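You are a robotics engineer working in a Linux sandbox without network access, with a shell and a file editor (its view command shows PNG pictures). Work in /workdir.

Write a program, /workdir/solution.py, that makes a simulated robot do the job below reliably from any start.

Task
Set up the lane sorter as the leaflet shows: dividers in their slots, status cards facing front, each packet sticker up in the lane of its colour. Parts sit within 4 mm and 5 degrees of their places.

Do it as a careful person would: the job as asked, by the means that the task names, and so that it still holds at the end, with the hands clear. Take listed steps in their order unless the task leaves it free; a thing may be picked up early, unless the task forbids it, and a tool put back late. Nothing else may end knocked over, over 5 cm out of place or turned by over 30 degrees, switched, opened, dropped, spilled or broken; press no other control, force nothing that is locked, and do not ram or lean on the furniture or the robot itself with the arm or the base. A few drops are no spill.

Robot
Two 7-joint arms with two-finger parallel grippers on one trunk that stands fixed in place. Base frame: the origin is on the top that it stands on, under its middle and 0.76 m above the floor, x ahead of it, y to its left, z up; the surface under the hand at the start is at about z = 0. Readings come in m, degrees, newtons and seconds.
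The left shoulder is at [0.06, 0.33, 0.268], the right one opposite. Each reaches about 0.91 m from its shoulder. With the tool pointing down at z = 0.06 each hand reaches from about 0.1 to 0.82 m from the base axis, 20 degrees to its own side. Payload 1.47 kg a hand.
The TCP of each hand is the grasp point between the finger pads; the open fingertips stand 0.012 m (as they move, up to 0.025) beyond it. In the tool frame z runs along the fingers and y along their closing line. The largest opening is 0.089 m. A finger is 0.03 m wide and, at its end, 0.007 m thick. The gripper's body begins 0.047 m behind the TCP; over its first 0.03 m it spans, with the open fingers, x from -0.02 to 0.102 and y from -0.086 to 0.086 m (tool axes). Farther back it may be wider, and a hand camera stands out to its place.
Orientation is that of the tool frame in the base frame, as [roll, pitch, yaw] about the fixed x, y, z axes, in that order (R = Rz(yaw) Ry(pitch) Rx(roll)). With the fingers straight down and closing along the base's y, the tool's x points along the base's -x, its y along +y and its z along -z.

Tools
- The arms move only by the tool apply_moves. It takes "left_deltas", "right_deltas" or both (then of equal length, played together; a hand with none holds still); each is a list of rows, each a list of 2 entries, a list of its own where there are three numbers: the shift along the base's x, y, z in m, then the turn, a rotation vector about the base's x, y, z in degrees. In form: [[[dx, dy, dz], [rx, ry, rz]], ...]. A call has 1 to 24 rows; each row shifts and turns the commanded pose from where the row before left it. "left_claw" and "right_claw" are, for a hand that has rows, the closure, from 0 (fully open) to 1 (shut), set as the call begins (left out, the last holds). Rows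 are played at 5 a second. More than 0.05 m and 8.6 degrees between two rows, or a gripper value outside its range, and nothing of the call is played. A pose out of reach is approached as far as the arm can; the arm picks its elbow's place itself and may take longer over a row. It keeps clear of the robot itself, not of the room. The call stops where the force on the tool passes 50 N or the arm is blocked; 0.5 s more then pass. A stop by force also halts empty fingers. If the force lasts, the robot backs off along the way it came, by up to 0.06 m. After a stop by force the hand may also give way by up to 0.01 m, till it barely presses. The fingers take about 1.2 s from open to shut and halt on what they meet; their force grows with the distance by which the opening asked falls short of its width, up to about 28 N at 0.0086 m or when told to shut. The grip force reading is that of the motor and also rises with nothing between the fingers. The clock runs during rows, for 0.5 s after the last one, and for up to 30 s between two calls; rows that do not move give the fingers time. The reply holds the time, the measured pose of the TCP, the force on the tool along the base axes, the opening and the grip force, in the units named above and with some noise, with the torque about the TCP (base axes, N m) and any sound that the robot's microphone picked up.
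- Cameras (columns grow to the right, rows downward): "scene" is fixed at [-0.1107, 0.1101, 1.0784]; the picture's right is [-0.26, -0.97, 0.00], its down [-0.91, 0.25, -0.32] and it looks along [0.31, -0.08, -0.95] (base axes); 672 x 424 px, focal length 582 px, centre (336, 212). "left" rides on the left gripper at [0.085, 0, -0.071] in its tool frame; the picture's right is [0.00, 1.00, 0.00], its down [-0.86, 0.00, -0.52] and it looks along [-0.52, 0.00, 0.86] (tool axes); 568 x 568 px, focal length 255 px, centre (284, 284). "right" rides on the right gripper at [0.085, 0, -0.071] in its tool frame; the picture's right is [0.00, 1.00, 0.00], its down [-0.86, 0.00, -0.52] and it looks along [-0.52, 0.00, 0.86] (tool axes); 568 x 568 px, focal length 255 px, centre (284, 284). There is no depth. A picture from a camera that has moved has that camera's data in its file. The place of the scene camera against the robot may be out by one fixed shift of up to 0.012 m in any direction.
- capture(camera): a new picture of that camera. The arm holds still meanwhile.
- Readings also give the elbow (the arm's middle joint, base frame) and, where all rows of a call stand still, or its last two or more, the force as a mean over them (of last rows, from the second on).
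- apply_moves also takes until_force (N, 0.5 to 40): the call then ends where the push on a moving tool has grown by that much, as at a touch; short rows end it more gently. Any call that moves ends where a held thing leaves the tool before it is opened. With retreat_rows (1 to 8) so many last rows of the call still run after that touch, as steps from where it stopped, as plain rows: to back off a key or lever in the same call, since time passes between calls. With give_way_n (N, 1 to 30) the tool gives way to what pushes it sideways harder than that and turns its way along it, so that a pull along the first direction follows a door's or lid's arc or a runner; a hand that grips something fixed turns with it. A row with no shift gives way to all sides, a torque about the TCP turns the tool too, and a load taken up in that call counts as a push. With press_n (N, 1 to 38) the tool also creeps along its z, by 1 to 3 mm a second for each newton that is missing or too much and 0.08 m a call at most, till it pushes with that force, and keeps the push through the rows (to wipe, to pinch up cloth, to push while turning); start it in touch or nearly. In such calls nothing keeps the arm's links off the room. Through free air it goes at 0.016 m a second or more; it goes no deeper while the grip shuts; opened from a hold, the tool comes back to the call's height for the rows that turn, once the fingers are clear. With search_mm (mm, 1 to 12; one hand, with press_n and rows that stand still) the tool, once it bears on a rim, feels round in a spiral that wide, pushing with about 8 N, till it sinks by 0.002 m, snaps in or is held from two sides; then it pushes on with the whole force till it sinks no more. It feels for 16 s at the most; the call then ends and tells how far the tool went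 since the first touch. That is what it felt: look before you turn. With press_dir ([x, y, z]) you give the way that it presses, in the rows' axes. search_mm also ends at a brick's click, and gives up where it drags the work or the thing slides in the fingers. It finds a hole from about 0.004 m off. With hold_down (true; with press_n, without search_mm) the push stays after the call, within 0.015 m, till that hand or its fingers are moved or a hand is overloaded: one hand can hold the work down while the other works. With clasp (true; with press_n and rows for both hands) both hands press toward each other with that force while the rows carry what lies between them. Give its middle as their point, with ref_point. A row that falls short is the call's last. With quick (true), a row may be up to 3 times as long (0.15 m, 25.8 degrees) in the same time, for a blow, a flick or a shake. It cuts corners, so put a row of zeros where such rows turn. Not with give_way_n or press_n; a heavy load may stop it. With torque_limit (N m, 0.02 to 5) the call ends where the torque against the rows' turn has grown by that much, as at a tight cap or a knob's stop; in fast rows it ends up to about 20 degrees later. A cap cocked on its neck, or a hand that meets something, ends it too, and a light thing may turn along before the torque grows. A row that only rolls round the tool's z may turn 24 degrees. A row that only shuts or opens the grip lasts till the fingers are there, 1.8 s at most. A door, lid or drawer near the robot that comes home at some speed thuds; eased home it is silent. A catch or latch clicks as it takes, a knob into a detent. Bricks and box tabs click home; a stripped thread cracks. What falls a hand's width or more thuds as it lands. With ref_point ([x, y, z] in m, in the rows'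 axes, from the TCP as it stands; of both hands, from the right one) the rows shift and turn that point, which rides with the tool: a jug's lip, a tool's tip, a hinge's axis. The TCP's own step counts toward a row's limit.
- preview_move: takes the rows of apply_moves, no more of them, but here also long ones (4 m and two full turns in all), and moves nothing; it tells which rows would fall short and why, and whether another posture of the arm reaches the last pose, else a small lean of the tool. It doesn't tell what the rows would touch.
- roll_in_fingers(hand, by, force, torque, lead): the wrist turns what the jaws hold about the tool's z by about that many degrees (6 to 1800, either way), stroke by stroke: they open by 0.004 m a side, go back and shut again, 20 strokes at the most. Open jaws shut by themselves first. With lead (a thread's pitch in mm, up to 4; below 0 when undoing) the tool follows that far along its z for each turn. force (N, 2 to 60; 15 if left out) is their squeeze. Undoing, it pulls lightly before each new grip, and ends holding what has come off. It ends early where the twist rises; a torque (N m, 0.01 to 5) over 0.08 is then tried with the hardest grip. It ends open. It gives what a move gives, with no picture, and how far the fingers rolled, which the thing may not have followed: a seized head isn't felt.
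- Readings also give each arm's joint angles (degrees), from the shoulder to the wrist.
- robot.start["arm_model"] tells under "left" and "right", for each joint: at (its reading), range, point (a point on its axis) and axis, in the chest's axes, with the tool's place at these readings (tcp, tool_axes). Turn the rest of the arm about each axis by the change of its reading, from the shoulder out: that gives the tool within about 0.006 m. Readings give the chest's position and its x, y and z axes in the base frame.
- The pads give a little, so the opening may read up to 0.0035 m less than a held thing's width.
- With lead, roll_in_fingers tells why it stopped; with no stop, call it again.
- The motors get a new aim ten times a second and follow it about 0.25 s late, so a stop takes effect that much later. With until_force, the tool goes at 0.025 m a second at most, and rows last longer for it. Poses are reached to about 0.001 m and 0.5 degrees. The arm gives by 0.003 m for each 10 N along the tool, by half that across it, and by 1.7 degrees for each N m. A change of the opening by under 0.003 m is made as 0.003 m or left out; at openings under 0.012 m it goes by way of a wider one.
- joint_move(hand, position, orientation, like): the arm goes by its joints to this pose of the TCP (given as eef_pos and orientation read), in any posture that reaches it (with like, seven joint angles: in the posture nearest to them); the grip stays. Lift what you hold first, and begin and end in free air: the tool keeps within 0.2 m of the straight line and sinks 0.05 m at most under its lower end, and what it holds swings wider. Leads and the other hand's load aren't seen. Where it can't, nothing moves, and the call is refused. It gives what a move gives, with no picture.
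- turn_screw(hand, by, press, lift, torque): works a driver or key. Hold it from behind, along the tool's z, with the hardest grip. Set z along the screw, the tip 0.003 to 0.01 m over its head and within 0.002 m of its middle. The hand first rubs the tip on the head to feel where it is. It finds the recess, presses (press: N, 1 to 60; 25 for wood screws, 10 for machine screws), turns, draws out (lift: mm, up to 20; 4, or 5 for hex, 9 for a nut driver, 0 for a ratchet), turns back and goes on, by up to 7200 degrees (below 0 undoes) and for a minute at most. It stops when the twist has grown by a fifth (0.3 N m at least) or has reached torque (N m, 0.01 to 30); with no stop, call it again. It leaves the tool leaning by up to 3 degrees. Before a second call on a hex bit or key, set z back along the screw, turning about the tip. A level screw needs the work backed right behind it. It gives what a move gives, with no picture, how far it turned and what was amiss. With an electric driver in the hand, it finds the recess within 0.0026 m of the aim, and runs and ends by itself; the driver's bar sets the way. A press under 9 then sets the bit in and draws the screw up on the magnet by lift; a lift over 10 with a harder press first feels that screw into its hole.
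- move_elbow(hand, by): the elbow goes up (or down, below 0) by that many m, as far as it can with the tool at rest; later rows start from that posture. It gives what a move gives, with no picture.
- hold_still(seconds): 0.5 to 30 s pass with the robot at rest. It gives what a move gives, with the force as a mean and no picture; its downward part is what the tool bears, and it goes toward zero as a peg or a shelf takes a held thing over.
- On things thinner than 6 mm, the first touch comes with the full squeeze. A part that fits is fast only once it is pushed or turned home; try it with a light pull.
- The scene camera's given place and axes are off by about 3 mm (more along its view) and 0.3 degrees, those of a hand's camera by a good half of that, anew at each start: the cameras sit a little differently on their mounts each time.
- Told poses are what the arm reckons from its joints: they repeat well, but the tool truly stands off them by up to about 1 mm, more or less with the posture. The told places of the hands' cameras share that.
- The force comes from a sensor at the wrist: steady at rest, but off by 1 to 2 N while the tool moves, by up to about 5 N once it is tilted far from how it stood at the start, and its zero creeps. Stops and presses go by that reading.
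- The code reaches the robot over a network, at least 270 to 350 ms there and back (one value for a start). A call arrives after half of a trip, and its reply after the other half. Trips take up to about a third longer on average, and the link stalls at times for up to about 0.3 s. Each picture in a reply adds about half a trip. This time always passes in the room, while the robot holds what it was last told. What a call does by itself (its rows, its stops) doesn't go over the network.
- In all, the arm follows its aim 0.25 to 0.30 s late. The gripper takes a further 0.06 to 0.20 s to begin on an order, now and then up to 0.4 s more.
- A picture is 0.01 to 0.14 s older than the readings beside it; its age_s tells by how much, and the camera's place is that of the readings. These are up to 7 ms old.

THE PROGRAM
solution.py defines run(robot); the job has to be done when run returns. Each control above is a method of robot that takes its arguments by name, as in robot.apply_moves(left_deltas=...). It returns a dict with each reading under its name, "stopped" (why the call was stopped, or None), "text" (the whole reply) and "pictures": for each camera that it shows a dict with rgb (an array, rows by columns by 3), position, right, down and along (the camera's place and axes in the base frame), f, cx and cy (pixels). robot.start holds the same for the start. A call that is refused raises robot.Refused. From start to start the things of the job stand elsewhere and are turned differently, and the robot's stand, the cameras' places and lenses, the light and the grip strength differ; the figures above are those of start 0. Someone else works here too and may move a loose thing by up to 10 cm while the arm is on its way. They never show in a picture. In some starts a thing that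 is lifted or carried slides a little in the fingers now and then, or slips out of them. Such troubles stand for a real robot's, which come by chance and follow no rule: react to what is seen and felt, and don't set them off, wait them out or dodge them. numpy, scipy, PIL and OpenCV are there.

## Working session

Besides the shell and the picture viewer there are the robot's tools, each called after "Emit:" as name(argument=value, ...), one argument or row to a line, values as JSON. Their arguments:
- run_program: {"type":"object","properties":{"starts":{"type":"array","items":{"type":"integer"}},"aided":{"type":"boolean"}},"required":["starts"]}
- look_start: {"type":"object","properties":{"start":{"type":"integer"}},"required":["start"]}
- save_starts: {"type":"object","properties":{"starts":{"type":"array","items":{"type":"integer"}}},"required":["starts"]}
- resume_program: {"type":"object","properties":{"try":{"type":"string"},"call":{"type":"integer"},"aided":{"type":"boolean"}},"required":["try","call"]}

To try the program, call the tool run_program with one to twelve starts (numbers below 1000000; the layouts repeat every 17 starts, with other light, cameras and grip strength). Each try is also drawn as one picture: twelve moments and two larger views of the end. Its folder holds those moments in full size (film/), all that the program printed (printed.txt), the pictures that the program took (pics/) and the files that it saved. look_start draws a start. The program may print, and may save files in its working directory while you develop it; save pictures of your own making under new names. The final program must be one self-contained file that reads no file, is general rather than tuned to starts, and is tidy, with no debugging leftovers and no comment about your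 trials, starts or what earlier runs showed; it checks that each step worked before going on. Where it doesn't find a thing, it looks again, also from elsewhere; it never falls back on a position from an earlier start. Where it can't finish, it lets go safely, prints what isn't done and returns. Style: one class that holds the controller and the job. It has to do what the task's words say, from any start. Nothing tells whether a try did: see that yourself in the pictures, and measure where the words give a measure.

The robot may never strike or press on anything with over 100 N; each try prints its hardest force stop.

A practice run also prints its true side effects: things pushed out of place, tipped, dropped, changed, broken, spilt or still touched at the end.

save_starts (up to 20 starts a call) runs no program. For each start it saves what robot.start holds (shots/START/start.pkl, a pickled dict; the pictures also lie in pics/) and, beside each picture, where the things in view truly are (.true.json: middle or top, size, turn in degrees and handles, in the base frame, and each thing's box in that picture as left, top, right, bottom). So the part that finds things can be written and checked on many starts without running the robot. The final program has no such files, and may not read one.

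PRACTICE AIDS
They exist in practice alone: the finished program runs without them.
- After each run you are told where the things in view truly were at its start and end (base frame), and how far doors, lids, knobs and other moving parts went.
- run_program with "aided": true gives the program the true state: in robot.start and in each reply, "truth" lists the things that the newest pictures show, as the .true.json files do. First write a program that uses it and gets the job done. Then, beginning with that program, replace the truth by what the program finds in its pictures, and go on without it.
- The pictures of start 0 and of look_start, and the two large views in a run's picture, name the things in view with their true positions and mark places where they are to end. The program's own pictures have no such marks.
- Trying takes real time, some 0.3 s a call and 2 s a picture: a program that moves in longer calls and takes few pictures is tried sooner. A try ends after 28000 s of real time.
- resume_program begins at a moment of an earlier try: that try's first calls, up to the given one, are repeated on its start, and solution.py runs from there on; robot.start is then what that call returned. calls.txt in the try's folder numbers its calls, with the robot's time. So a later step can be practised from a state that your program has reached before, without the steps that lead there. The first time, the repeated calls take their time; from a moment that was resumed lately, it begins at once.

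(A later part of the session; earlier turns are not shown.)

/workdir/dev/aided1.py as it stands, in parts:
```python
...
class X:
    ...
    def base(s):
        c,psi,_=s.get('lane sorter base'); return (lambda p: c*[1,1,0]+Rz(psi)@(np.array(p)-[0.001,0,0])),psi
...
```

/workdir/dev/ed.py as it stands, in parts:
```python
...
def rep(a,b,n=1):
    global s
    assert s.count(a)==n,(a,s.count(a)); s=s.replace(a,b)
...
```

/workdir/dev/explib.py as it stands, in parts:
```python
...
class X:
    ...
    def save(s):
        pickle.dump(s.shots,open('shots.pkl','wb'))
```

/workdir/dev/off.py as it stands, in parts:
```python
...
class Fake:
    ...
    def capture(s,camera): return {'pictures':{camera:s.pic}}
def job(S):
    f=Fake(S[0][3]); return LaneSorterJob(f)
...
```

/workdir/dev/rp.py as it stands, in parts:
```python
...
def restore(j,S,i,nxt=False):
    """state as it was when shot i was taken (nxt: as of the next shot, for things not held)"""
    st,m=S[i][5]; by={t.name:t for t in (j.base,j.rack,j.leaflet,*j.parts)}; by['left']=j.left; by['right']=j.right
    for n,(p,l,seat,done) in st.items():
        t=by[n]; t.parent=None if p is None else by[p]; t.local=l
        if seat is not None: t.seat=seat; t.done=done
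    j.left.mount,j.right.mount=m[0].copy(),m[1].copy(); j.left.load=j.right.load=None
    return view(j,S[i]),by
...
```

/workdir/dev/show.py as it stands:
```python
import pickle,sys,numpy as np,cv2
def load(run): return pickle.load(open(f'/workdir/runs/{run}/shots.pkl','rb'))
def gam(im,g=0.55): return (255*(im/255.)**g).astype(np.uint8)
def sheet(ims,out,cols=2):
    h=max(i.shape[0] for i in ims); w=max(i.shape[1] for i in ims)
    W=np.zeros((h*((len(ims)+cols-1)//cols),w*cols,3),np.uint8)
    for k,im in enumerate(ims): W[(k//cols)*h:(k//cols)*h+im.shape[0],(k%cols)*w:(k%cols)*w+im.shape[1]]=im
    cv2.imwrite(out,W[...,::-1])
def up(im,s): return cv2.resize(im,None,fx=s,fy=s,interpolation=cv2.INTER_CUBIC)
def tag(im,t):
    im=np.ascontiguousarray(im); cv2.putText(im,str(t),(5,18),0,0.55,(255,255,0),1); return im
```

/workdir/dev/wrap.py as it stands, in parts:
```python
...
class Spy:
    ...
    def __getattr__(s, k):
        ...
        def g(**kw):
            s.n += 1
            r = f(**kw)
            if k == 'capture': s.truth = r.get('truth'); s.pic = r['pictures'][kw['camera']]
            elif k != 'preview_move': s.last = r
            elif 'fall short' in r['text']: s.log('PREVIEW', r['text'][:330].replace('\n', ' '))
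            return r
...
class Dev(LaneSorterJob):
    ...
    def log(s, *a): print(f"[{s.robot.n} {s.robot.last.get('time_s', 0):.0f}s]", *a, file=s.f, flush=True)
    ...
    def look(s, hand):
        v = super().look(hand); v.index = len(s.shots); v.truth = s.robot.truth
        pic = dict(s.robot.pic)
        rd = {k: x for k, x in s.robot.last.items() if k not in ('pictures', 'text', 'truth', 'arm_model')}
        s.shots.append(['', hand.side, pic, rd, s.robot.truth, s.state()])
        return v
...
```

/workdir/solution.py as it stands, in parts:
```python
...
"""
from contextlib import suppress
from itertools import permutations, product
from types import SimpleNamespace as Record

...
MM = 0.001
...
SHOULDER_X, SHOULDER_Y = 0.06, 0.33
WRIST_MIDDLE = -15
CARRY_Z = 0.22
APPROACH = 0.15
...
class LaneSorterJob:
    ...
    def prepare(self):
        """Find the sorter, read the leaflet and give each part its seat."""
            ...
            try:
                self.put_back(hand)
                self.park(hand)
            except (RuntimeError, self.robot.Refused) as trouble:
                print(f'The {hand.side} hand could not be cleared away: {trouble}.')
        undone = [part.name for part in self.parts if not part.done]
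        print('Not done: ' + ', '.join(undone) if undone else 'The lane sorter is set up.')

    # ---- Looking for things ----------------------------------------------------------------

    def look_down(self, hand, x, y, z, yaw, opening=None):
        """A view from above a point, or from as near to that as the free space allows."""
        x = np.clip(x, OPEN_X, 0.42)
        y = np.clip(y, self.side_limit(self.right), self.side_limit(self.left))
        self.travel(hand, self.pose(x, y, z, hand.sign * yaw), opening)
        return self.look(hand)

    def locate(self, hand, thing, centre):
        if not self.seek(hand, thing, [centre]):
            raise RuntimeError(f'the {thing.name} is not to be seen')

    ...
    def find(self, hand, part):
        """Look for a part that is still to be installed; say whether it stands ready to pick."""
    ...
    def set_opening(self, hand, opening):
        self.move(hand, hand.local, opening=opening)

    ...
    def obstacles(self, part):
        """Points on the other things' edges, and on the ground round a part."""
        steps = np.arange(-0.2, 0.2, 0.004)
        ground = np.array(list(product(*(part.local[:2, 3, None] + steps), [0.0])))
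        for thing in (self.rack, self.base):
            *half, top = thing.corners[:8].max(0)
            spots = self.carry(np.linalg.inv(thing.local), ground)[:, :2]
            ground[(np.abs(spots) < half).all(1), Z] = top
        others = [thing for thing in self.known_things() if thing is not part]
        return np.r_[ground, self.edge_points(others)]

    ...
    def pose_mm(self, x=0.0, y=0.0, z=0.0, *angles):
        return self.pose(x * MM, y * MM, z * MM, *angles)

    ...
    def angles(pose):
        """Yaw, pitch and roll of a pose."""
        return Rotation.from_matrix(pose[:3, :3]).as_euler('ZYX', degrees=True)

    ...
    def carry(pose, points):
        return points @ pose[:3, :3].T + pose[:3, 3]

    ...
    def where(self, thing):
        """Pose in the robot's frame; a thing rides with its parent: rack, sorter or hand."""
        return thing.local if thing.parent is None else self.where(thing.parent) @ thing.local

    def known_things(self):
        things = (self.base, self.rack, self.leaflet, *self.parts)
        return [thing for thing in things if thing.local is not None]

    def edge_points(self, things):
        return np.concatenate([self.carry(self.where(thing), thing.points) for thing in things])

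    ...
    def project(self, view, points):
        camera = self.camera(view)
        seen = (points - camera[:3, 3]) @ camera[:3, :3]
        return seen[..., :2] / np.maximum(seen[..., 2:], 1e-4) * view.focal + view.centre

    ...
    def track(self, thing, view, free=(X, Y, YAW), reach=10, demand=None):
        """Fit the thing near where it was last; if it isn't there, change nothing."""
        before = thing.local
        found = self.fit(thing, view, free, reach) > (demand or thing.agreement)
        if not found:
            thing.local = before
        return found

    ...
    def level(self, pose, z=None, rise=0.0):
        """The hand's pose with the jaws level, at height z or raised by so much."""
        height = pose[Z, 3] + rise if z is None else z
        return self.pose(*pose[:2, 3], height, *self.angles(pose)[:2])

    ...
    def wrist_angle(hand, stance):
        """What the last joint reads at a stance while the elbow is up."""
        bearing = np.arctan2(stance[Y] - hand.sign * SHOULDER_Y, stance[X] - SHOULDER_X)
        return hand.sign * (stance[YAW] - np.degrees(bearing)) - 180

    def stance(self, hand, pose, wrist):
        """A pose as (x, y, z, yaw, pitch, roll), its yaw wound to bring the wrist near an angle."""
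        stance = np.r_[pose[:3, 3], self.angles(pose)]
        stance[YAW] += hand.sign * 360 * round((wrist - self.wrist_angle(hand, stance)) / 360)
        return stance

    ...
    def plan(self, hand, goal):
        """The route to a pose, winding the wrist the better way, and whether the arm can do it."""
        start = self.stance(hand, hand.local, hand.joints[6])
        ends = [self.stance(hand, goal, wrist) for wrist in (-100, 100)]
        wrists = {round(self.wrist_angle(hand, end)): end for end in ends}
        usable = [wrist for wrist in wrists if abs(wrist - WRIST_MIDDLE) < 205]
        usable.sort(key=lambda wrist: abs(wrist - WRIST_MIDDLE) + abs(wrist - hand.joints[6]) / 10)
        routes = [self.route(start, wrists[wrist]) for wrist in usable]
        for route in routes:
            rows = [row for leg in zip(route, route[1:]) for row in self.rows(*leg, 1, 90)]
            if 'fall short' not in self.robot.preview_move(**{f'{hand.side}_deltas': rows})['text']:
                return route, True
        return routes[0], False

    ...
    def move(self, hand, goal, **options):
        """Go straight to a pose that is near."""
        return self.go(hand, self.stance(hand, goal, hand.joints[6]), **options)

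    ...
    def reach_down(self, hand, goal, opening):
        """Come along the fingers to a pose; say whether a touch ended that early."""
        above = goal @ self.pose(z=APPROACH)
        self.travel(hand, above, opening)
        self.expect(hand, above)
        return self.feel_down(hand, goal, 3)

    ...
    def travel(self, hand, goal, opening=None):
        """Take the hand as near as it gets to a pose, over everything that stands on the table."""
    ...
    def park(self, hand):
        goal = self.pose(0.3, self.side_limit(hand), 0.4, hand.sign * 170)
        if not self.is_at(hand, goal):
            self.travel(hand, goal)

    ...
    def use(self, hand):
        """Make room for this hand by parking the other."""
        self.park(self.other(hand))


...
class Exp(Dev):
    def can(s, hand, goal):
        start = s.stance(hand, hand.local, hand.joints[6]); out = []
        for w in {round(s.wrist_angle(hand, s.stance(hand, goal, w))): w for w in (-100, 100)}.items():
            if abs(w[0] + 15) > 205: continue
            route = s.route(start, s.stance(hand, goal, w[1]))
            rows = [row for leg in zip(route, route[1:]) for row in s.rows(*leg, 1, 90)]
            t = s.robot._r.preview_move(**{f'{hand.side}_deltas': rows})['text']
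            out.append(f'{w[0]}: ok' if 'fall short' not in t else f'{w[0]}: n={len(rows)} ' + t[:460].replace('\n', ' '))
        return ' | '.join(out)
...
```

View /workdir/runs/049_start44/pics/000_scene.png

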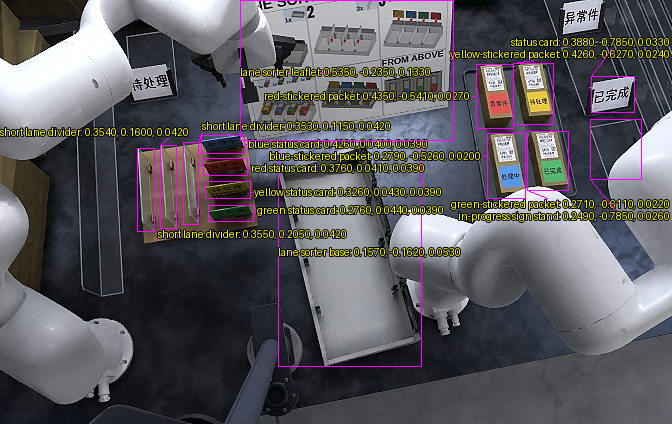

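View /workdir/runs/048_start44/film.png

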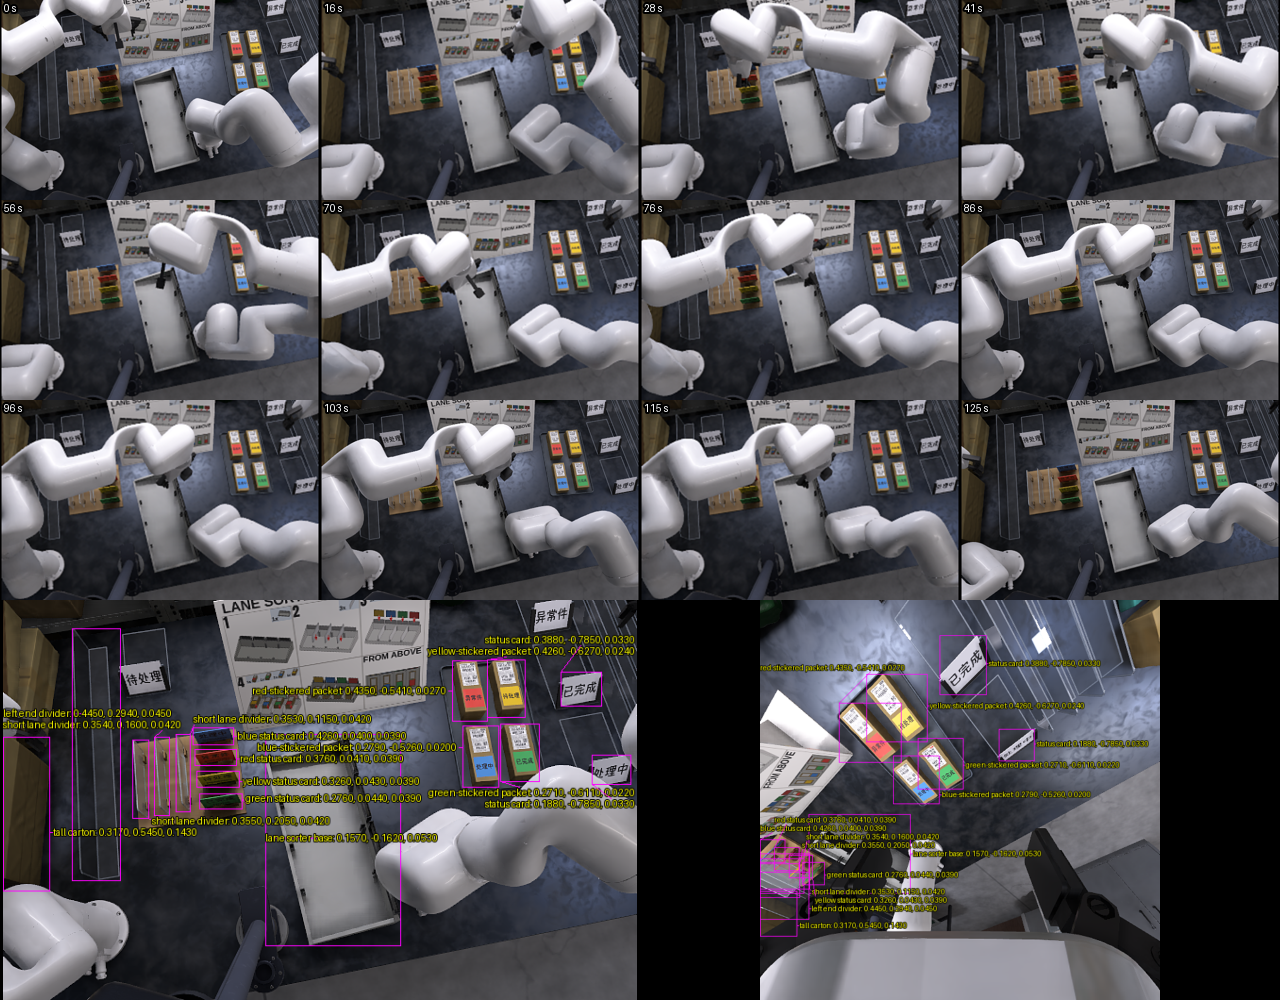

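```bash
cd /workdir; cat > /tmp/b.py <<'E'
import json,glob,numpy as np
for s in [0,1,2,3,4,5,6,7,8,9,11,12,13,14,15,16,27,44,61,112,129,146]:
    f=glob.glob(f'shots/{s}/**/*scene*.true.json',recursive=True)[0]
    T=json.load(open(f)); T=T if isinstance(T,list) else T.get('things',T)
    g=lambda n:[t for t in T if t['name']==n]
    b=g('lane sorter base')
    if not b: print(s,'none'); continue
    b=b[0]; c=np.array(b['centre'][:2]); p=np.radians(b['yaw']+90); R=np.array([[np.cos(p),-np.sin(p)],[np.sin(p),np.cos(p)]])
    def d(pts): 
        P=c+np.array(pts)@R.T/1000
        return [round(float(np.linalg.norm(P-sh,axis=1).min()),3) for sh in ((0.06,0.33),(0.06,-0.33),(0,0))]
    L=(142.5,47.5,-47.5,-142.5)
    r=g('divider rack'); l=g('lane sorter leaflet')
    print(s,c.round(3),round((b['yaw']+90+180)%360-180),'cards',d([(85,y) for y in L]),'div',d([(0,y) for y in (-95,0,95)]),'pk',d([(0,y) for y in L]), 'rack',r and (np.round(r[0]['centre'][:2],3),round(r[0]['yaw'])),'leaf',l and (np.round(l[0]['centre'][:2],3),round(l[0]['yaw'])))
print([ (t['name'],np.round(t['centre'],3).tolist(),t.get('size'),t['yaw']) for t in T])
E
python /tmp/b.py; cat runs/048_start44/printed.txt; ls runs | grep -c .; du -sh runs
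```

```text
0 [ 0.199 -0.021] -2 cards [0.312, 0.273, 0.287] div [0.293, 0.253, 0.2] pk [0.253, 0.214, 0.202] rack (array([0.3  , 0.316]), -90) leaf (array([ 0.504, -0.038]), -92)
1 [ 0.241 -0.033] -11 cards [0.377, 0.276, 0.33] div [0.335, 0.261, 0.243] pk [0.305, 0.22, 0.245] rack (array([0.258, 0.316]), -89) leaf (array([ 0.513, -0.041]), -93)
2 [ 0.278 -0.149] 7 cards [0.434, 0.324, 0.345] div [0.437, 0.245, 0.272] pk [0.393, 0.239, 0.261] rack (array([0.272, 0.213]), -91) leaf (array([ 0.526, -0.121]), -95)
3 [0.314 0.071] 5 cards [0.344, 0.441, 0.404] div [0.296, 0.403, 0.322] pk [0.268, 0.372, 0.319] rack (array([0.34, 0.41]), -90) leaf (array([0.549, 0.065]), -88)
4 [ 0.259 -0.1  ] 9 cards [0.38, 0.322, 0.325] div [0.383, 0.254, 0.244] pk [0.339, 0.239, 0.24] rack (array([0.38 , 0.263]), -91) leaf (array([ 0.571, -0.093]), -92)
5 [0.359 0.014] -8 cards [0.444, 0.411, 0.439] div [0.383, 0.38, 0.355] pk [0.364, 0.345, 0.354] rack (array([0.34, 0.36]), -90) leaf (array([0.598, 0.031]), -90)
6 [ 0.209 -0.049] 5 cards [0.319, 0.286, 0.29] div [0.317, 0.244, 0.206] pk [0.274, 0.213, 0.205] rack (array([0.29, 0.31]), -90) leaf (array([ 0.522, -0.031]), -89)
7 [ 0.364 -0.039] -5 cards [0.465, 0.402, 0.453] div [0.416, 0.355, 0.366] pk [0.389, 0.327, 0.368] rack (array([0.34, 0.31]), -90) leaf (array([ 0.581, -0.03 ]), -90)
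8 [0.265 0.018] -46 cards [0.452, 0.248, 0.263] div [0.368, 0.313, 0.202] pk [0.367, 0.269, 0.182] rack (array([0.34 , 0.368]), -90) leaf (array([0.593, 0.002]), -91)
9 [0.271 0.013] -147 cards [0.252, 0.28, 0.149] div [0.286, 0.372, 0.238] pk [0.238, 0.365, 0.234] rack (array([0.34, 0.36]), -90) leaf (array([0.581, 0.035]), -87)
11 [ 0.232 -0.04 ] 27 cards [0.274, 0.372, 0.274] div [0.313, 0.297, 0.194] pk [0.266, 0.287, 0.189] rack (array([0.29, 0.31]), -90) leaf (array([ 0.531, -0.023]), -88)
12 [ 0.276 -0.091] -8 cards [0.433, 0.293, 0.371] div [0.399, 0.249, 0.289] pk [0.366, 0.219, 0.286] rack (array([0.34, 0.26]), -90) leaf (array([ 0.58 , -0.069]), -92)
13 [0.199 0.01 ] -171 cards [0.195, 0.201, 0.116] div [0.258, 0.29, 0.199] pk [0.214, 0.256, 0.2] rack (array([0.34, 0.36]), -90) leaf (array([0.513, 0.001]), -101)
14 [ 0.26  -0.043] -166 cards [0.268, 0.199, 0.161] div [0.332, 0.296, 0.242] pk [0.287, 0.278, 0.245] rack (array([0.29, 0.31]), -90) leaf (array([ 0.529, -0.006]), -94)
15 [0.224 0.056] -19 cards [0.335, 0.299, 0.279] div [0.268, 0.325, 0.196] pk [0.252, 0.277, 0.194] rack (array([0.323, 0.409]), -89) leaf (array([0.539, 0.055]), -90)
16 [0.223 0.013] 23 cards [0.24, 0.385, 0.297] div [0.262, 0.325, 0.211] pk [0.215, 0.304, 0.212] rack (array([0.34, 0.36]), -90) leaf (array([0.576, 0.007]), -83)
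27 [ 0.157 -0.162] -86 cards [0.583, 0.083, 0.258] div [0.499, 0.161, 0.18] pk [0.498, 0.164, 0.173] rack [] leaf (array([ 0.535, -0.235]), -90)
44 [ 0.157 -0.162] -86 cards [0.583, 0.083, 0.258] div [0.499, 0.161, 0.18] pk [0.498, 0.164, 0.173] rack [] leaf (array([ 0.535, -0.235]), -90)
61 [ 0.157 -0.162] -86 cards [0.583, 0.083, 0.258] div [0.499, 0.161, 0.18] pk [0.498, 0.164, 0.173] rack (array([0.352, 0.11 ]), -92) leaf (array([ 0.535, -0.235]), -90)
112 [ 0.157 -0.162] -86 cards [0.583, 0.083, 0.258] div [0.499, 0.161, 0.18] pk [0.498, 0.164, 0.173] rack (array([0.352, 0.11 ]), -92) leaf (array([ 0.535, -0.235]), -90)
129 [ 0.157 -0.162] -86 cards [0.583, 0.083, 0.258] div [0.499, 0.161, 0.18] pk [0.498, 0.164, 0.173] rack [] leaf (array([ 0.535, -0.235]), -90)
146 [ 0.157 -0.162] -86 cards [0.583, 0.083, 0.258] div [0.499, 0.161, 0.18] pk [0.498, 0.164, 0.173] rack [] leaf (array([ 0.535, -0.235]), -90)
Lanes from left to right: yellow, blue, green, red
120
2.4G	runsTraceback (most recent call last):
  File "/tmp/b.py", line 15, in <module>
    print([ (t['name'],np.round(t['centre'],3).tolist(),t.get('size'),t['yaw']) for t in T])
                                                                      ~^^^^^^^
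KeyError: 'yaw'
```

```bash
cd /workdir; python - <<'E'
from PIL import Image
import glob
fs=sorted(glob.glob('runs/048_start44/pics/*.png'))
fs=[f for f in fs if 'scene' not in f and '000' not in f][:9]
print(fs)
W=Image.new('RGB',(568*3,568*3))
for i,f in enumerate(fs): W.paste(Image.open(f),(568*(i%3),568*(i//3)))
W.save('view/a.png')
E
```

```text
['runs/048_start44/pics/013_right.png', 'runs/048_start44/pics/018_right.png', 'runs/048_start44/pics/025_right.png', 'runs/048_start44/pics/030_right.png', 'runs/048_start44/pics/035_right.png', 'runs/048_start44/pics/041_right.png', 'runs/048_start44/pics/049_left.png', 'runs/048_start44/pics/054_left.png', 'runs/048_start44/pics/059_left.png']
```

View /workdir/view/a.png

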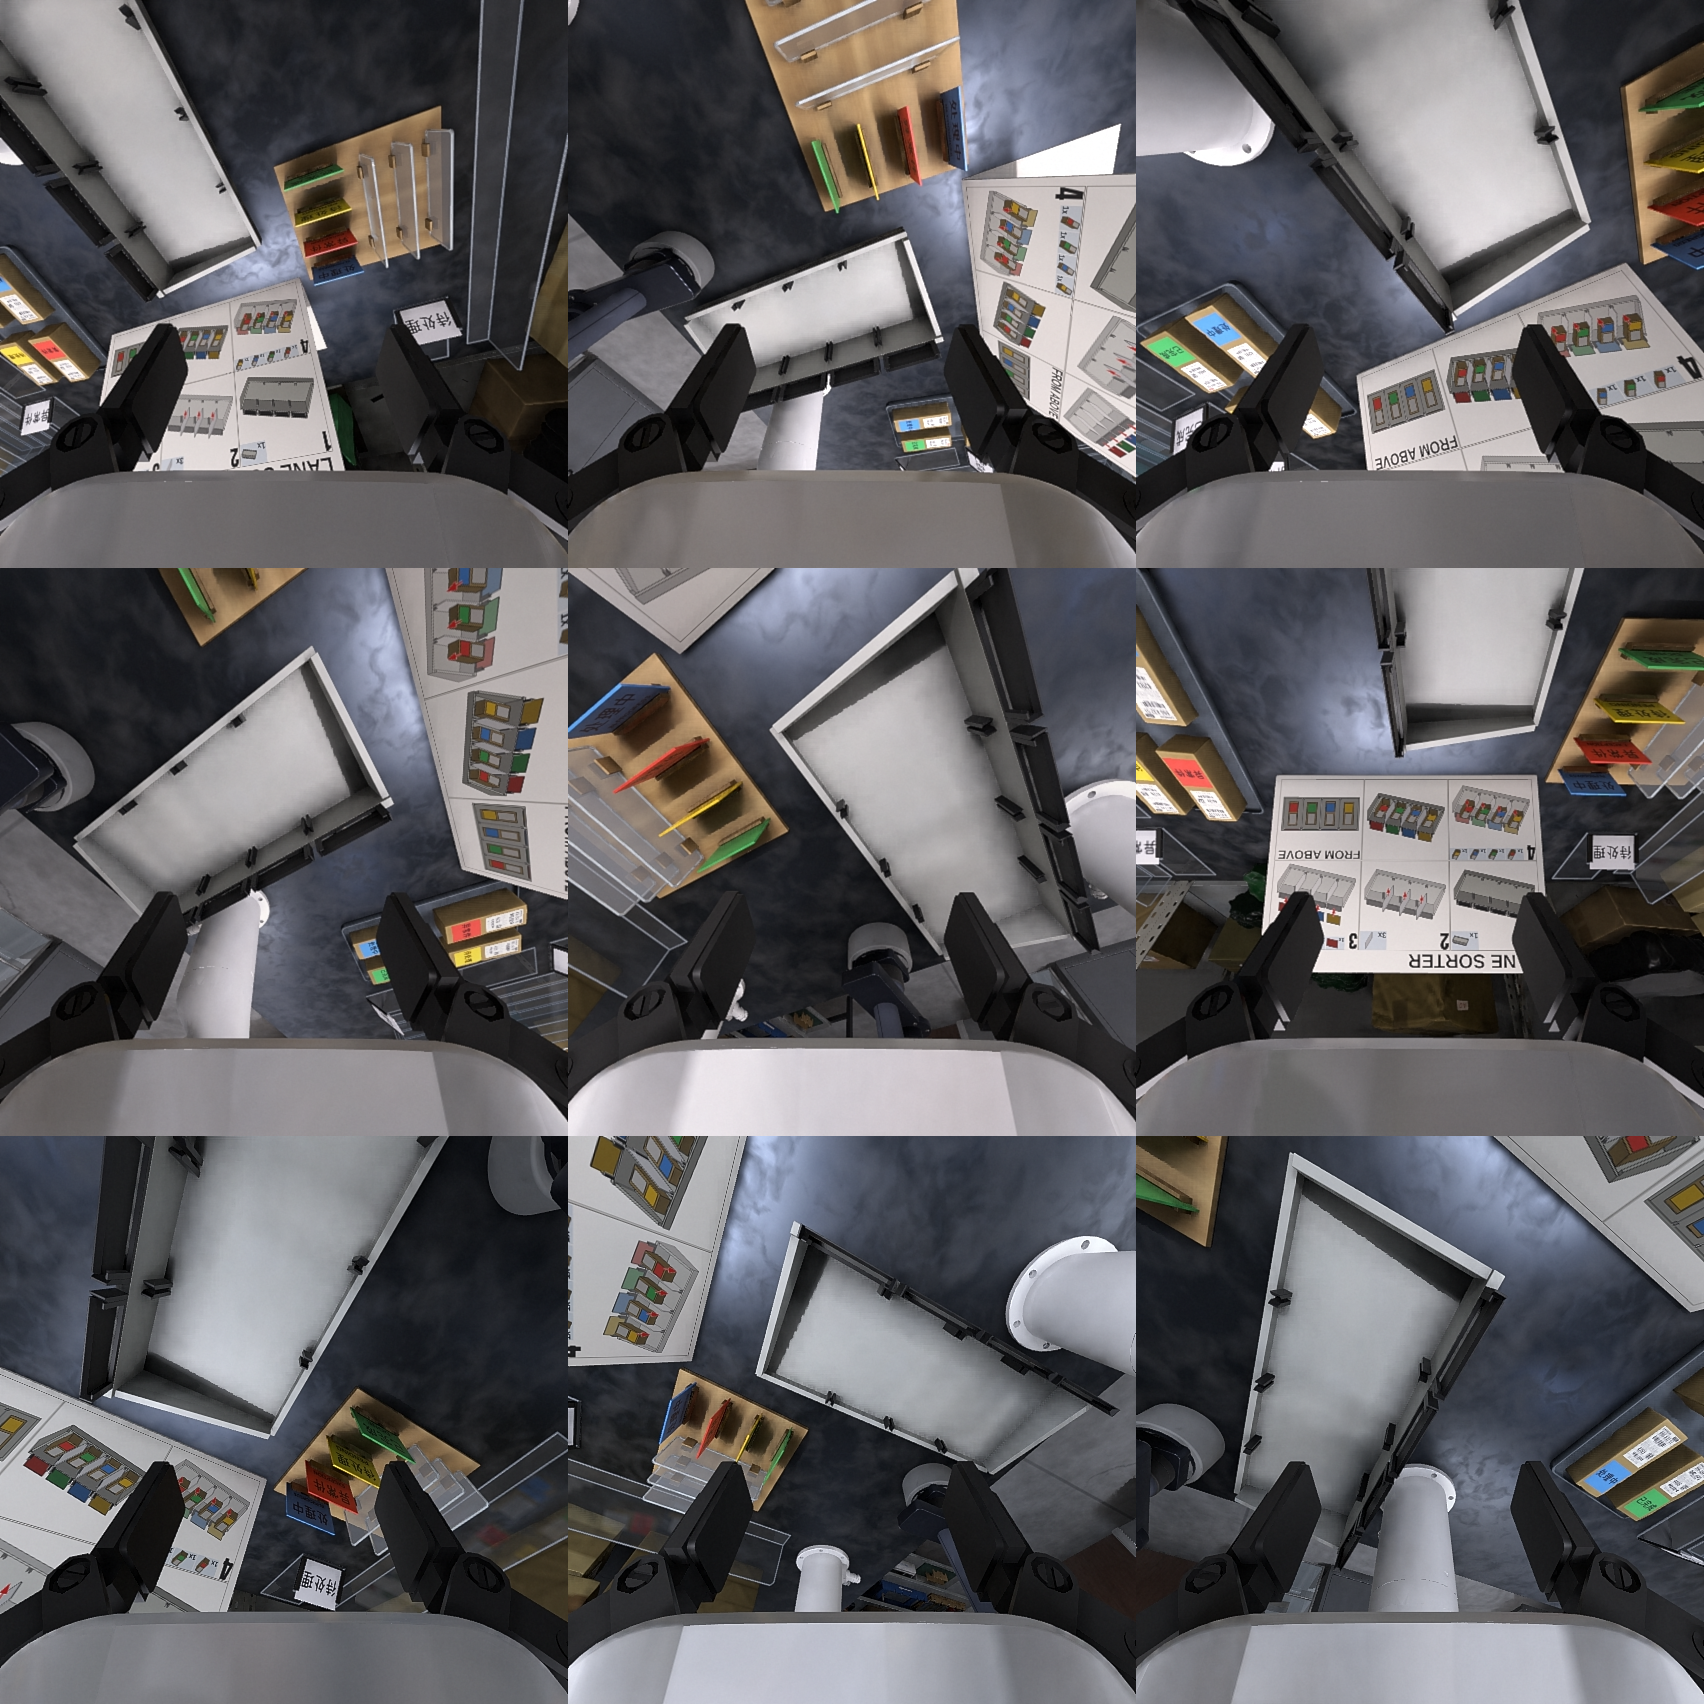

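```bash
cd /workdir; cat dev/rp.py; cat > /tmp/p.py <<'E'
import pickle,numpy as np,heapq
from itertools import product
S=pickle.load(open('runs/048_start44/shots.pkl','rb'))
st=S[-1][5][0]
for k in ('sorter base','leaflet','rack'):
    P=st[k][1]
    if P is not None: print(k,P[:3,3].round(4),np.degrees(np.arctan2(P[1,0],P[0,0])).round(1))
seen={}
for s in S:
    for t in s[4] or []: seen[(t['name'],tuple(np.round(t.get('centre',t.get('top')),3)))]=t
for k,t in seen.items(): print(k[0],[float(v) for v in k[1]],t.get('size'),t.get('yaw'))
E
python /tmp/p.py
```

```text
"""replay helper for Dev logs"""
import sys; sys.path.insert(0,"/workdir/dev")
from off import *
def restore(j,S,i,nxt=False):
    """state as it was when shot i was taken (nxt: as of the next shot, for things not held)"""
    st,m=S[i][5]; by={t.name:t for t in (j.base,j.rack,j.leaflet,*j.parts)}; by['left']=j.left; by['right']=j.right
    for n,(p,l,seat,done) in st.items():
        t=by[n]; t.parent=None if p is None else by[p]; t.local=l
        if seat is not None: t.seat=seat; t.done=done
    j.left.mount,j.right.mount=m[0].copy(),m[1].copy(); j.left.load=j.right.load=None
    return view(j,S[i]),by
def show(run,items,out='/workdir/view/a.png',cols=2,sc=1.4,fit=None):
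    S=load(run); j=job(S); ims=[]
    for it in items:
        i,names=it[0],it[1]
        v,by=restore(j,S,i); th=[by[n] for n in names]; t=''
        if len(it)>2: t=f'{j.fit(th[0],v,*it[2:]):.2f}'
        ims.append(tag(draw(j,v,th,sc),f'{i} {t}'))
    sheet(ims,out,cols)
TN=lambda n:('lane sorter base' if n == 'sorter base' else 'divider rack' if n == 'rack' else 'short lane divider' if 'divider' in n else n.replace(' card', ' status card').replace(' packet', '-stickered packet'))
def terr(j,thing,T):
    P=j.where(thing); c=[t for t in T or [] if t['name']==TN(thing.name)]
    if not c: return np.full(4,np.nan)
    mid=j.carry(P,(thing.corners.min(0)+thing.corners.max(0))/2)
    t=min(c,key=lambda t:np.linalg.norm(np.subtract(t['centre'],mid)))
    return np.r_[(mid-t['centre'])@P[:3,:3]*1000,(j.angles(P)[0]-t['yaw']-90+180)%360-180].round(1)
def crop(j,v,t,half=70,sc=5,things=None,at=None):
    im=draw(j,v,things if things is not None else [t],sc); p=j.carry(j.where(t),(t.corners.min(0)+t.corners.max(0))/2 if at is None else np.array(at))
    c=j.project(v,p)*sc; h=int(half*sc); x=int(np.clip(568*sc-c[0],h,568*sc-h)); y=int(np.clip(480*sc-c[1],h,480*sc-h)); return np.ascontiguousarray(im[y-h:y+h,x-h:x+h])
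sorter base [ 0.1563 -0.1616  0.    ] -86.2
leaflet [ 0.4362 -0.2344  0.    ] -0.0
lane sorter base [0.157, -0.162, 0.053] [0.396, 0.178, 0.105] -176.0
short lane divider [0.355, 0.205, 0.042] [0.003, 0.158, 0.065] -92.0
short lane divider [0.354, 0.16, 0.042] [0.003, 0.158, 0.065] -92.0
short lane divider [0.353, 0.115, 0.042] [0.003, 0.158, 0.065] -92.0
yellow status card [0.326, 0.043, 0.039] [0.078, 0.002, 0.06] -92.0
blue status card [0.426, 0.04, 0.039] [0.078, 0.002, 0.06] -92.0
green status card [0.276, 0.044, 0.039] [0.078, 0.002, 0.06] -92.0
red status card [0.376, 0.041, 0.039] [0.078, 0.002, 0.06] -92.0
yellow-stickered packet [0.426, -0.627, 0.024] [0.052, 0.124, 0.04] -96.0
blue-stickered packet [0.279, -0.526, 0.02] [0.05, 0.13, 0.031] -96.0
green-stickered packet [0.271, -0.611, 0.022] [0.054, 0.12, 0.035] -96.0
red-stickered packet [0.435, -0.541, 0.027] [0.048, 0.126, 0.046] -96.0
tall carton [0.317, 0.545, 0.143] [0.25, 0.272, 0.285] -97.0
divider rack [0.352, 0.11, 0.014] [0.23, 0.2, 0.027] -92.0
left end divider [0.445, 0.294, 0.045] [0.045, 0.56, 0.09] -91.0
lane sorter leaflet [0.535, -0.235, 0.133] [0.42, 0.193, 0.265] -90.0
packet tray [0.353, -0.576, 0.007] [0.19, 0.31, 0.014] -96.0
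status card [0.388, -0.785, 0.033] [0.09, 0.068, 0.001] -90.0
status card [0.188, -0.785, 0.033] [0.09, 0.068, 0.001] -90.0
in-progress sign stand [0.249, -0.785, 0.026] [0.104, 0.176, 0.052] -90.0
```

```bash
cd /workdir; cat dev/off.py | head -50; cat > /tmp/r.py <<'E'
import sys; sys.path.insert(0,'/workdir/dev')
from rp import *
S=load('048_start44'); j=job(S); ims=[]
for i in (1,3,4,6,7,8):
    v,by=restore(j,S,i); j.left.mount,j.right.mount=S[-1][5][1]
    xs=np.linspace(0.15,-0.1,500); ys=np.linspace(0.125,-0.125,500)
    P=np.stack(np.broadcast_arrays(xs[:,None],ys[None,:],0*xs[:,None]),-1)
    px=j.project(v,P).astype(np.float32)
    im=cv2.remap(v.image,px,None,cv2.INTER_LINEAR); im=(255*(im/255)**0.6).clip(0,255).astype(np.uint8)
    for r in (0.04,0.05,0.06): cv2.circle(im,(250,300),int(r*2000),(255,0,0),1)
    ims.append(im)
from PIL import Image
Image.fromarray(np.vstack([np.hstack(ims[:3]),np.hstack(ims[3:])])).save('view/a.png')
E
python /tmp/r.py
```

```text
import sys,time; sys.path.insert(0,'/workdir/dev')
from show import *; from core import *
np.set_printoptions(precision=2,suppress=True,linewidth=200)
class Fake:
    def __init__(s,rd): s.start=rd
    def hold_still(s,seconds): return s.rd
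    def capture(s,camera): return {'pictures':{camera:s.pic}}
def job(S):
    f=Fake(S[0][3]); return LaneSorterJob(f)
def view(j,s):
    j.robot.pic=s[2]; j.robot.rd=s[3]; return j.look(getattr(j,s[1]))
def truth(S,i,name,near=None):
    for k in list(range(i,-1,-1))+list(range(i,len(S))):
        c=[t for t in S[k][4] if t['name']==name]
        if c: return c[0] if near is None else min(c,key=lambda t:np.linalg.norm(np.subtract(t['centre'],near)))
def tpose(j,t):
    P=j.pose(t['centre'][0],t['centre'][1],t['foot_top_z'][0],t['yaw']+90)
    if t['name']=='lane sorter base': P=P@j.pose(-0.001)
    return P
def err(j,P,Q):
    D=np.linalg.inv(Q)@P; return np.r_[D[:3,3]*1000,j.angles(D)].round(1)
def draw(j,v,things,sc=1.5,g=0.7):
    im=gam(np.clip(v.image,0,255).astype(np.uint8),g); im[~v.free]=(im[~v.free]*0.6+np.array([0,40,40])).astype(np.uint8); im=up(im,sc)
    for t in things:
        if t.local is None: continue
        o=j.outline(v,t)
        if not len(o.points): continue
        P=j.where(t); px=j.edge_pixels(o,P); off,st=j.nearest_edges(o,P,2); ok=(np.abs(off)<1.5)&(st>0.05)
        for p,k,sg in zip(px,ok,o.signed):
            cv2.circle(im,(int((p[0]+.5)*sc*4-2),int((p[1]+.5)*sc*4-2)),3,((0,255,0) if sg else (0,200,255)) if k else ((255,0,0) if sg else (255,0,255)),-1,shift=2)
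    return im[:int(480*sc)][::-1,::-1]
RUNS=[f'007_start{r}' for r in (2,3,7,8,9,13)]
def calibrated(r):
    S=load(r); j=job(S); j.search(j.base,view(j,S[0]),(0.28,0),0.24)
    for h,ids in ((j.right,(2,3,4)),(j.left,(6,7,8))):
        vs=[view(j,S[i]) for i in ids]
        for k in range(2): a=j.refine(j.base,vs,(X,Y,YAW),h)
    return S,j
def setscene(j,S,i,skip=()):
    """put all things where the truth has them (base: keep)"""
    T=S[i][4]
    for c in COLOURS:
        for th,n in ((j.cards[c],c+' status card'),(j.packets[c],c+'-stickered packet')):
            t=truth(S,i,n); th.parent=None; th.local=tpose(j,t)
            if th.kind=='card': th.local=th.local
    D=[t for t in T if t['name']=='short lane divider']
    for k,d in enumerate(j.dividers): d.parent=None; d.local=tpose(j,D[k]) if k<len(D) else None
    j.rack.local=tpose(j,truth(S,i,'divider rack'))
```

View /workdir/view/a.png

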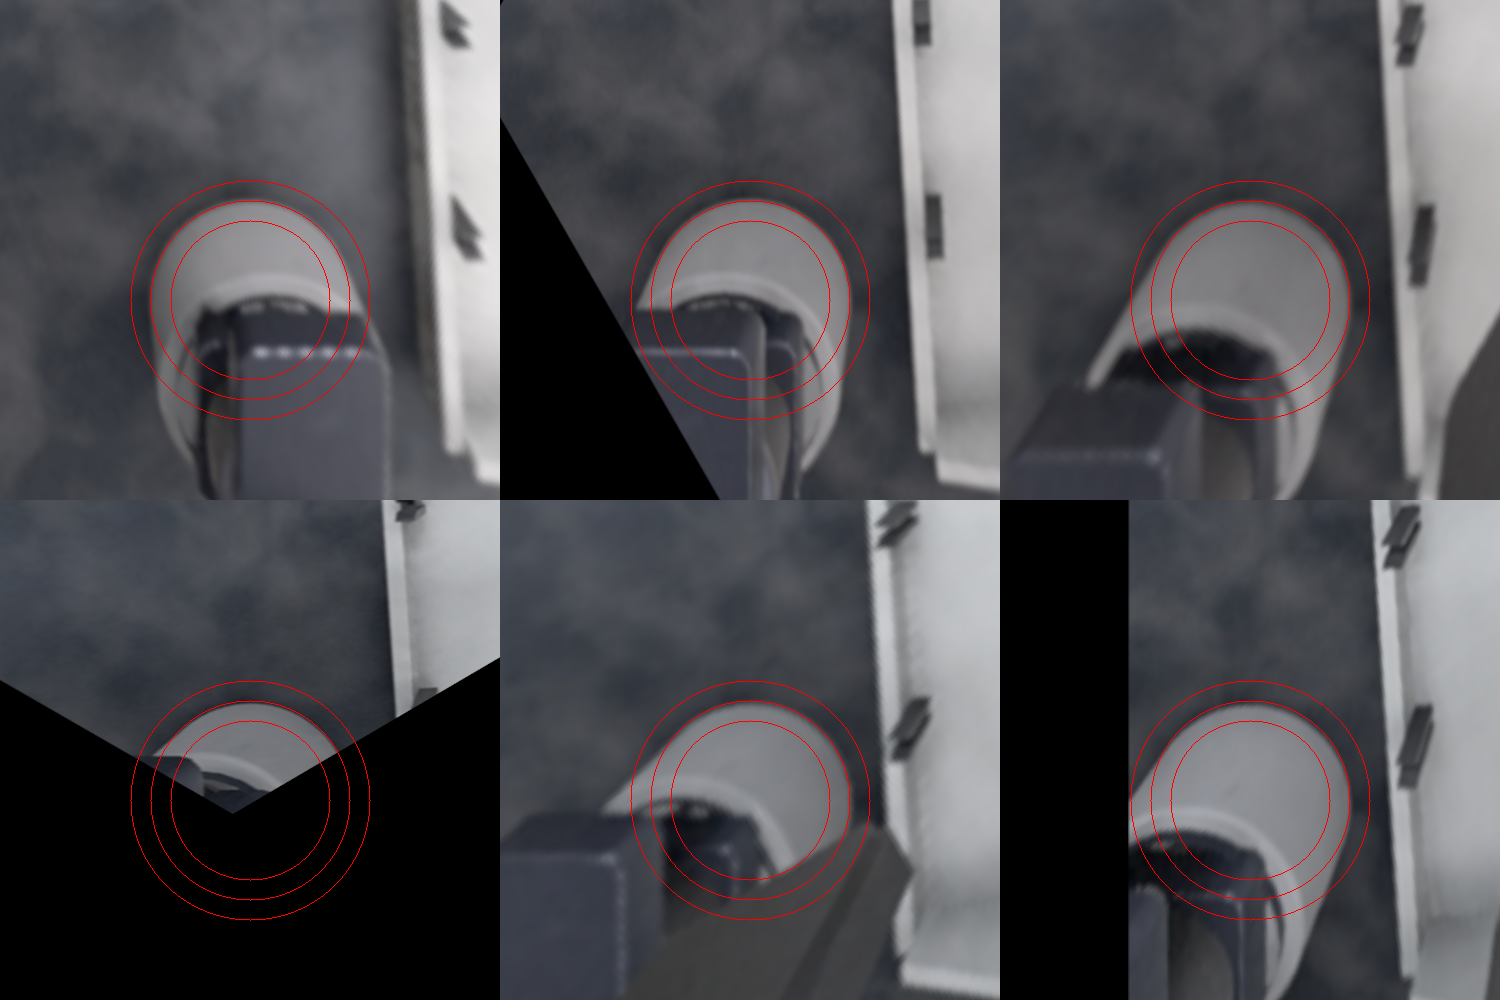

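```bash
cd /workdir; cat > /tmp/q.py <<'E'
import numpy as np,heapq
from itertools import product
def rect(c,h,yaw):
    t=np.linspace(-1,1,120); P=np.r_[np.c_[t,t*0+1],np.c_[t,t*0-1],np.c_[t*0+1,t],np.c_[t*0-1,t]]*h
    a=np.radians(yaw); return c+P@np.array([[np.cos(a),np.sin(a)],[-np.sin(a),np.cos(a)]])
def circ(c,r): a=np.linspace(0,2*np.pi,90); return np.array(c)+r*np.c_[np.cos(a),np.sin(a)]
O=np.r_[circ((0,0),.05),circ((.06,-.33),.063),rect((.352,.11),(.1,.115),-2),rect((.535,-.235),(.0975,.21),0),rect((.353,-.576),(.155,.095),-6)]
L=np.array([142.5,47.5,-47.5,-142.5])/1000
def clear(x,y,p):
    a=np.radians(p); R=np.array([[np.cos(a),-np.sin(a)],[np.sin(a),np.cos(a)]])
    d=np.abs((O-(x,y))@R)-(.089,.198)
    C=np.array([x,y])+np.c_[L*0+.085,L]@R.T
    return np.where(d.max(1)>0,np.linalg.norm(np.maximum(d,0),axis=1),d.max(1)).min(), np.linalg.norm(C-(.06,-.33),axis=1).min(), np.linalg.norm(C,axis=1).min()
# widest path search
s=(0,0,0); st=np.array([.004,.004,2]); o=np.array([.157,-.162,-86])
best={s:clear(*o)[0]}; print(best); H=[(-best[s],s)]; info={s:clear(*o)}
while H:
    w,n=heapq.heappop(H)
    for d in product((-1,0,1),repeat=3):
        m=tuple(np.add(n,d))
        if m in best: continue
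        q=o+st*m
        if q[0]<.12 or abs(q[1])>.45 or abs(m[2])>60: continue
        info[m]=clear(*q); best[m]=min(-w,info[m][0])
        if best[m]>0.002: heapq.heappush(H,(-best[m],m))
for marg in (.003,.005,.008,.010,.012):
    c=[m for m in best if best[m]>marg]
    if not c: continue
    print('margin',marg,len(c))
    for lo,hi in ((-60,-45),(-45,-30),(-30,-22),(-22,-14),(-14,0),(0,15),(15,30),(30,61)):
        cc=[m for m in c if lo<=m[2]<hi]
        if cc: m=max(cc,key=lambda m:info[m][1]); print('   ',(o+st*m).round(3),np.round(info[m],3))
    cc=[m for m in c if abs(m[2])<=14 and np.hypot(*m[:2])*4<48]; m=max(cc,key=lambda m:info[m][1]); print('  small',(o+st*m).round(3),np.round(info[m],3))
E
time python /tmp/q.py
```

```text
Still running in the background as job /tmp/bash_jobs.1000/230a9c816d67 (pid 5816).
```

```bash
kill -- -$(cat /tmp/bash_jobs.1000/230a9c816d67/pid); cd /workdir; sed -i 's/if q\[0\]<.12 or abs(q\[1\])>.45/if q[0]<.14 or q[0]>.36 or not -.3<q[1]<-.05/' /tmp/q.py; sed -i 's/m=tuple(np.add(n,d))/m=(n[0]+d[0],n[1]+d[1],n[2]+d[2])/' /tmp/q.py; time timeout 400 python /tmp/q.py
```

```text
{(0, 0, 0): np.float64(0.008833341745194567)}
margin 0.003 16373
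    [   0.345   -0.234 -180.   ] [0.004 0.205 0.276]
    [   0.329   -0.214 -176.   ] [0.003 0.197 0.247]
    [ 2.33e-01 -1.26e-01 -1.36e+02] [0.003 0.182 0.11 ]
    [ 2.25e-01 -1.26e-01 -1.30e+02] [0.004 0.182 0.117]
    [   0.217   -0.13  -114.   ] [0.003 0.162 0.159]
    [  0.229  -0.122 -86.   ] [0.004 0.118 0.236]
  small [   0.201   -0.166 -114.   ] [0.003 0.123 0.189]
margin 0.005 13778
    [   0.341   -0.234 -180.   ] [0.008 0.201 0.272]
    [   0.329   -0.218 -176.   ] [0.006 0.196 0.248]
    [ 2.25e-01 -1.30e-01 -1.32e+02] [0.006 0.178 0.116]
    [   0.221   -0.13  -128.   ] [0.006 0.177 0.123]
    [   0.213   -0.146 -114.   ] [0.006 0.146 0.173]
    [  0.225  -0.122 -84.   ] [0.006 0.113 0.24 ]
  small [   0.201   -0.174 -114.   ] [0.006 0.116 0.197]
margin 0.008 10925
    [   0.337   -0.234 -180.   ] [0.012 0.198 0.268]
    [   0.325   -0.222 -176.   ] [0.01  0.191 0.246]
    [   0.225   -0.138 -134.   ] [0.008 0.171 0.119]
    [   0.217   -0.142 -130.   ] [0.01  0.167 0.127]
    [   0.209   -0.162 -114.   ] [0.009 0.131 0.187]
    [  0.141  -0.138 -86.   ] [0.009 0.111 0.233]
  small [   0.201   -0.178 -114.   ] [0.008 0.113 0.201]
real	0m4.907s
user	0m4.984s
sys	0m0.016s
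```

```bash
cd /workdir/dev; cp core.py core_v8.py; cat ed.py; python - <<'E'
import ed; from ed import *
rep("from contextlib import suppress\n","from contextlib import suppress\nfrom heapq import heappop, heappush\n")
rep("""WRIST_MIDDLE = -15
""","""# The feet (x, y, radius) of the two arms and of the camera mast.
ROBOT_FEET = np.array([(SHOULDER_X, SHOULDER_Y, 0.063), (SHOULDER_X, -SHOULDER_Y, 0.063),
                       (0, 0, 0.05)])
SHOULDER_ROOM = 0.165  # closer to an arm's foot than this, no hand can work
WRIST_MIDDLE = -15
""")
rep("""    # ---- Looking for things -""",'''    # ---- A sorter that stands too close to an arm ------------------------------------------

    def is_cramped(self, pose):
        """Whether, with the sorter at this pose, a seat lies too close to an arm's foot."""
        seats = self.carry(pose, np.array([part.seat[:3, 3] for part in self.parts]))
        return cdist(seats[:, :2], ROBOT_FEET[:2, :2]).min() < SHOULDER_ROOM

    def sliding_path(self, is_goal):
        """Poses that lead the sorter to a goal, keeping it as clear of other things as it can."""
        others = [thing for thing in self.known_things() if self.base not in (thing, thing.parent)]
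        discs = np.r_[ROBOT_FEET, self.edge_points(others) * (1, 1, 0)]
        half = self.base.corners.max(0)[:2]
        steps = list(product((-4, 0, 4), (-4, 0, 4), (-2, 0, 2)))
        queue, seen = [(0, (0, 0, 0), [])], {(0, 0, 0)}
        while queue:
            cost, (x, y, yaw), path = heappop(queue)
            pose = self.base.local @ self.pose_mm(x, y, 0, yaw)
            beyond = np.abs((discs[:, :2] - pose[:2, 3]) @ pose[:2, :2]) - half
            room = (np.linalg.norm(np.maximum(beyond, 0), axis=1) - discs[:, 2]).min()
            if path and (room < 0.006 or pose[X, 3] < 0.15 or np.hypot(x, y) > 100):
                continue
            path = [*path, pose]
            if is_goal(pose):
                return path
            for step in steps:
                place = (x + step[0], y + step[1], yaw + step[2])
                if place not in seen:
                    seen.add(place)
                    heappush(queue, (cost + np.linalg.norm(step) / (room + MM), place, path))
        raise RuntimeError('there is no room to slide the sorter')

    # ---- Looking for things -''')
save()
E
cat > exp11.py <<'E'

class Exp(Dev):
    def can(s, hand, goal):
        start = s.stance(hand, hand.local, hand.joints[6]); out = []
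        for w in {round(s.wrist_angle(hand, s.stance(hand, goal, w))): w for w in (-100, 100)}.items():
            if abs(w[0] + 15) > 205: continue
            route = s.route(start, s.stance(hand, goal, w[1]))
            rows = [row for leg in zip(route, route[1:]) for row in s.rows(*leg, 1, 90)]
            t = s.robot._r.preview_move(**{f'{hand.side}_deltas': rows})['text']
            out.append(f'{w[0]}: ok' if 'fall short' not in t else f'{w[0]}: n={len(rows)} ' + t[t.find('('):][:90].replace('\n', ' '))
        return ' | '.join(out)
    def survey(s, hand, B, label):
        for p in s.parts:
            if p.kind == 'packet' and hand is s.left: continue
            for g in p.grips:
                s.log('CAN', label, hand.side, p.name, s.angles(g)[:2].round(), round(g[X, 3] * 1000), s.can(hand, B @ p.seat @ g))
    def run(s):
        try:
            s.prepare()
            hand = s.left
            s.locate(hand, s.rack, s.base.local[:2, 3] + (0.06, 0.35))
            t = time.process_time(); path = s.sliding_path(lambda pose: not s.is_cramped(pose))
            s.log('PATH', time.process_time() - t, [(*(p[:2, 3] * 1000).round().tolist(), round(s.angles(p)[0])) for p in path])
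            grip = s.pose_mm(0, 194, 58)
            s.travel(hand, s.level(s.base.local @ grip, CARRY_Z), 0.018); s.track(s.base, s.look(hand))
            s.reach_down(hand, s.base.local @ grip, 0.018)
            s.set_opening(hand, 0)
            for pose in path[::-3][::-1]:
                if s.move(hand, pose @ grip, step=0.005, until_force=20): break
                s.base.local = hand.local @ np.linalg.inv(grip); s.track(s.base, s.look(hand), demand=0.2)
                s.log('torque', s.robot.last['left_wrist_torque'])
            s.set_opening(hand, 0.018); s.move(hand, s.level(hand.local, CARRY_Z)); s.track(s.base, s.look(hand), reach=20)
            s.robot.capture(camera='scene')
            s.travel(hand, s.pose(0.3, 0.05, CARRY_Z, 180))
            s.survey(hand, path[-1], 'B')
            s.use(s.right); s.travel(s.right, s.pose(0.3, -0.1, CARRY_Z, 180))
            s.survey(s.right, path[-1], 'B'); s.survey(s.right, s.pose(0.201, -0.17, 0, -114), 'D')
            s.park(s.right)
        except Exception:
            s.log(traceback.format_exc()); print(traceback.format_exc()[-600:])
        finally:
            pickle.dump(s.shots, open('shots.pkl', 'wb'))


def run(robot):
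    Exp(robot).run()
E
python - <<'E'
import ed; from ed import *
rep("others = [thing for thing in self.known_things() if self.base not in (thing, thing.parent)]","""others = [thing for thing in self.known_things()
                  if thing is not self.base and thing.parent is not self.base]""")
save()
E
cat core.py wrap.py exp11.py > ../solution.py; cd ..; find runs -name shots.pkl -size +20M | grep -v -e 048 -e 044 -e 027 | xargs rm -f; du -sh runs
```

```text
P='/workdir/dev/core.py'
s=open(P).read()
def rep(a,b,n=1):
    global s
    assert s.count(a)==n,(a,s.count(a)); s=s.replace(a,b)
def between(a,b,new):
    global s
    i=s.index(a); k=s.index(b,i+1); s=s[:i]+new+s[k:]
def save(): open(P,'w').write(s)
1.7G	runs
```

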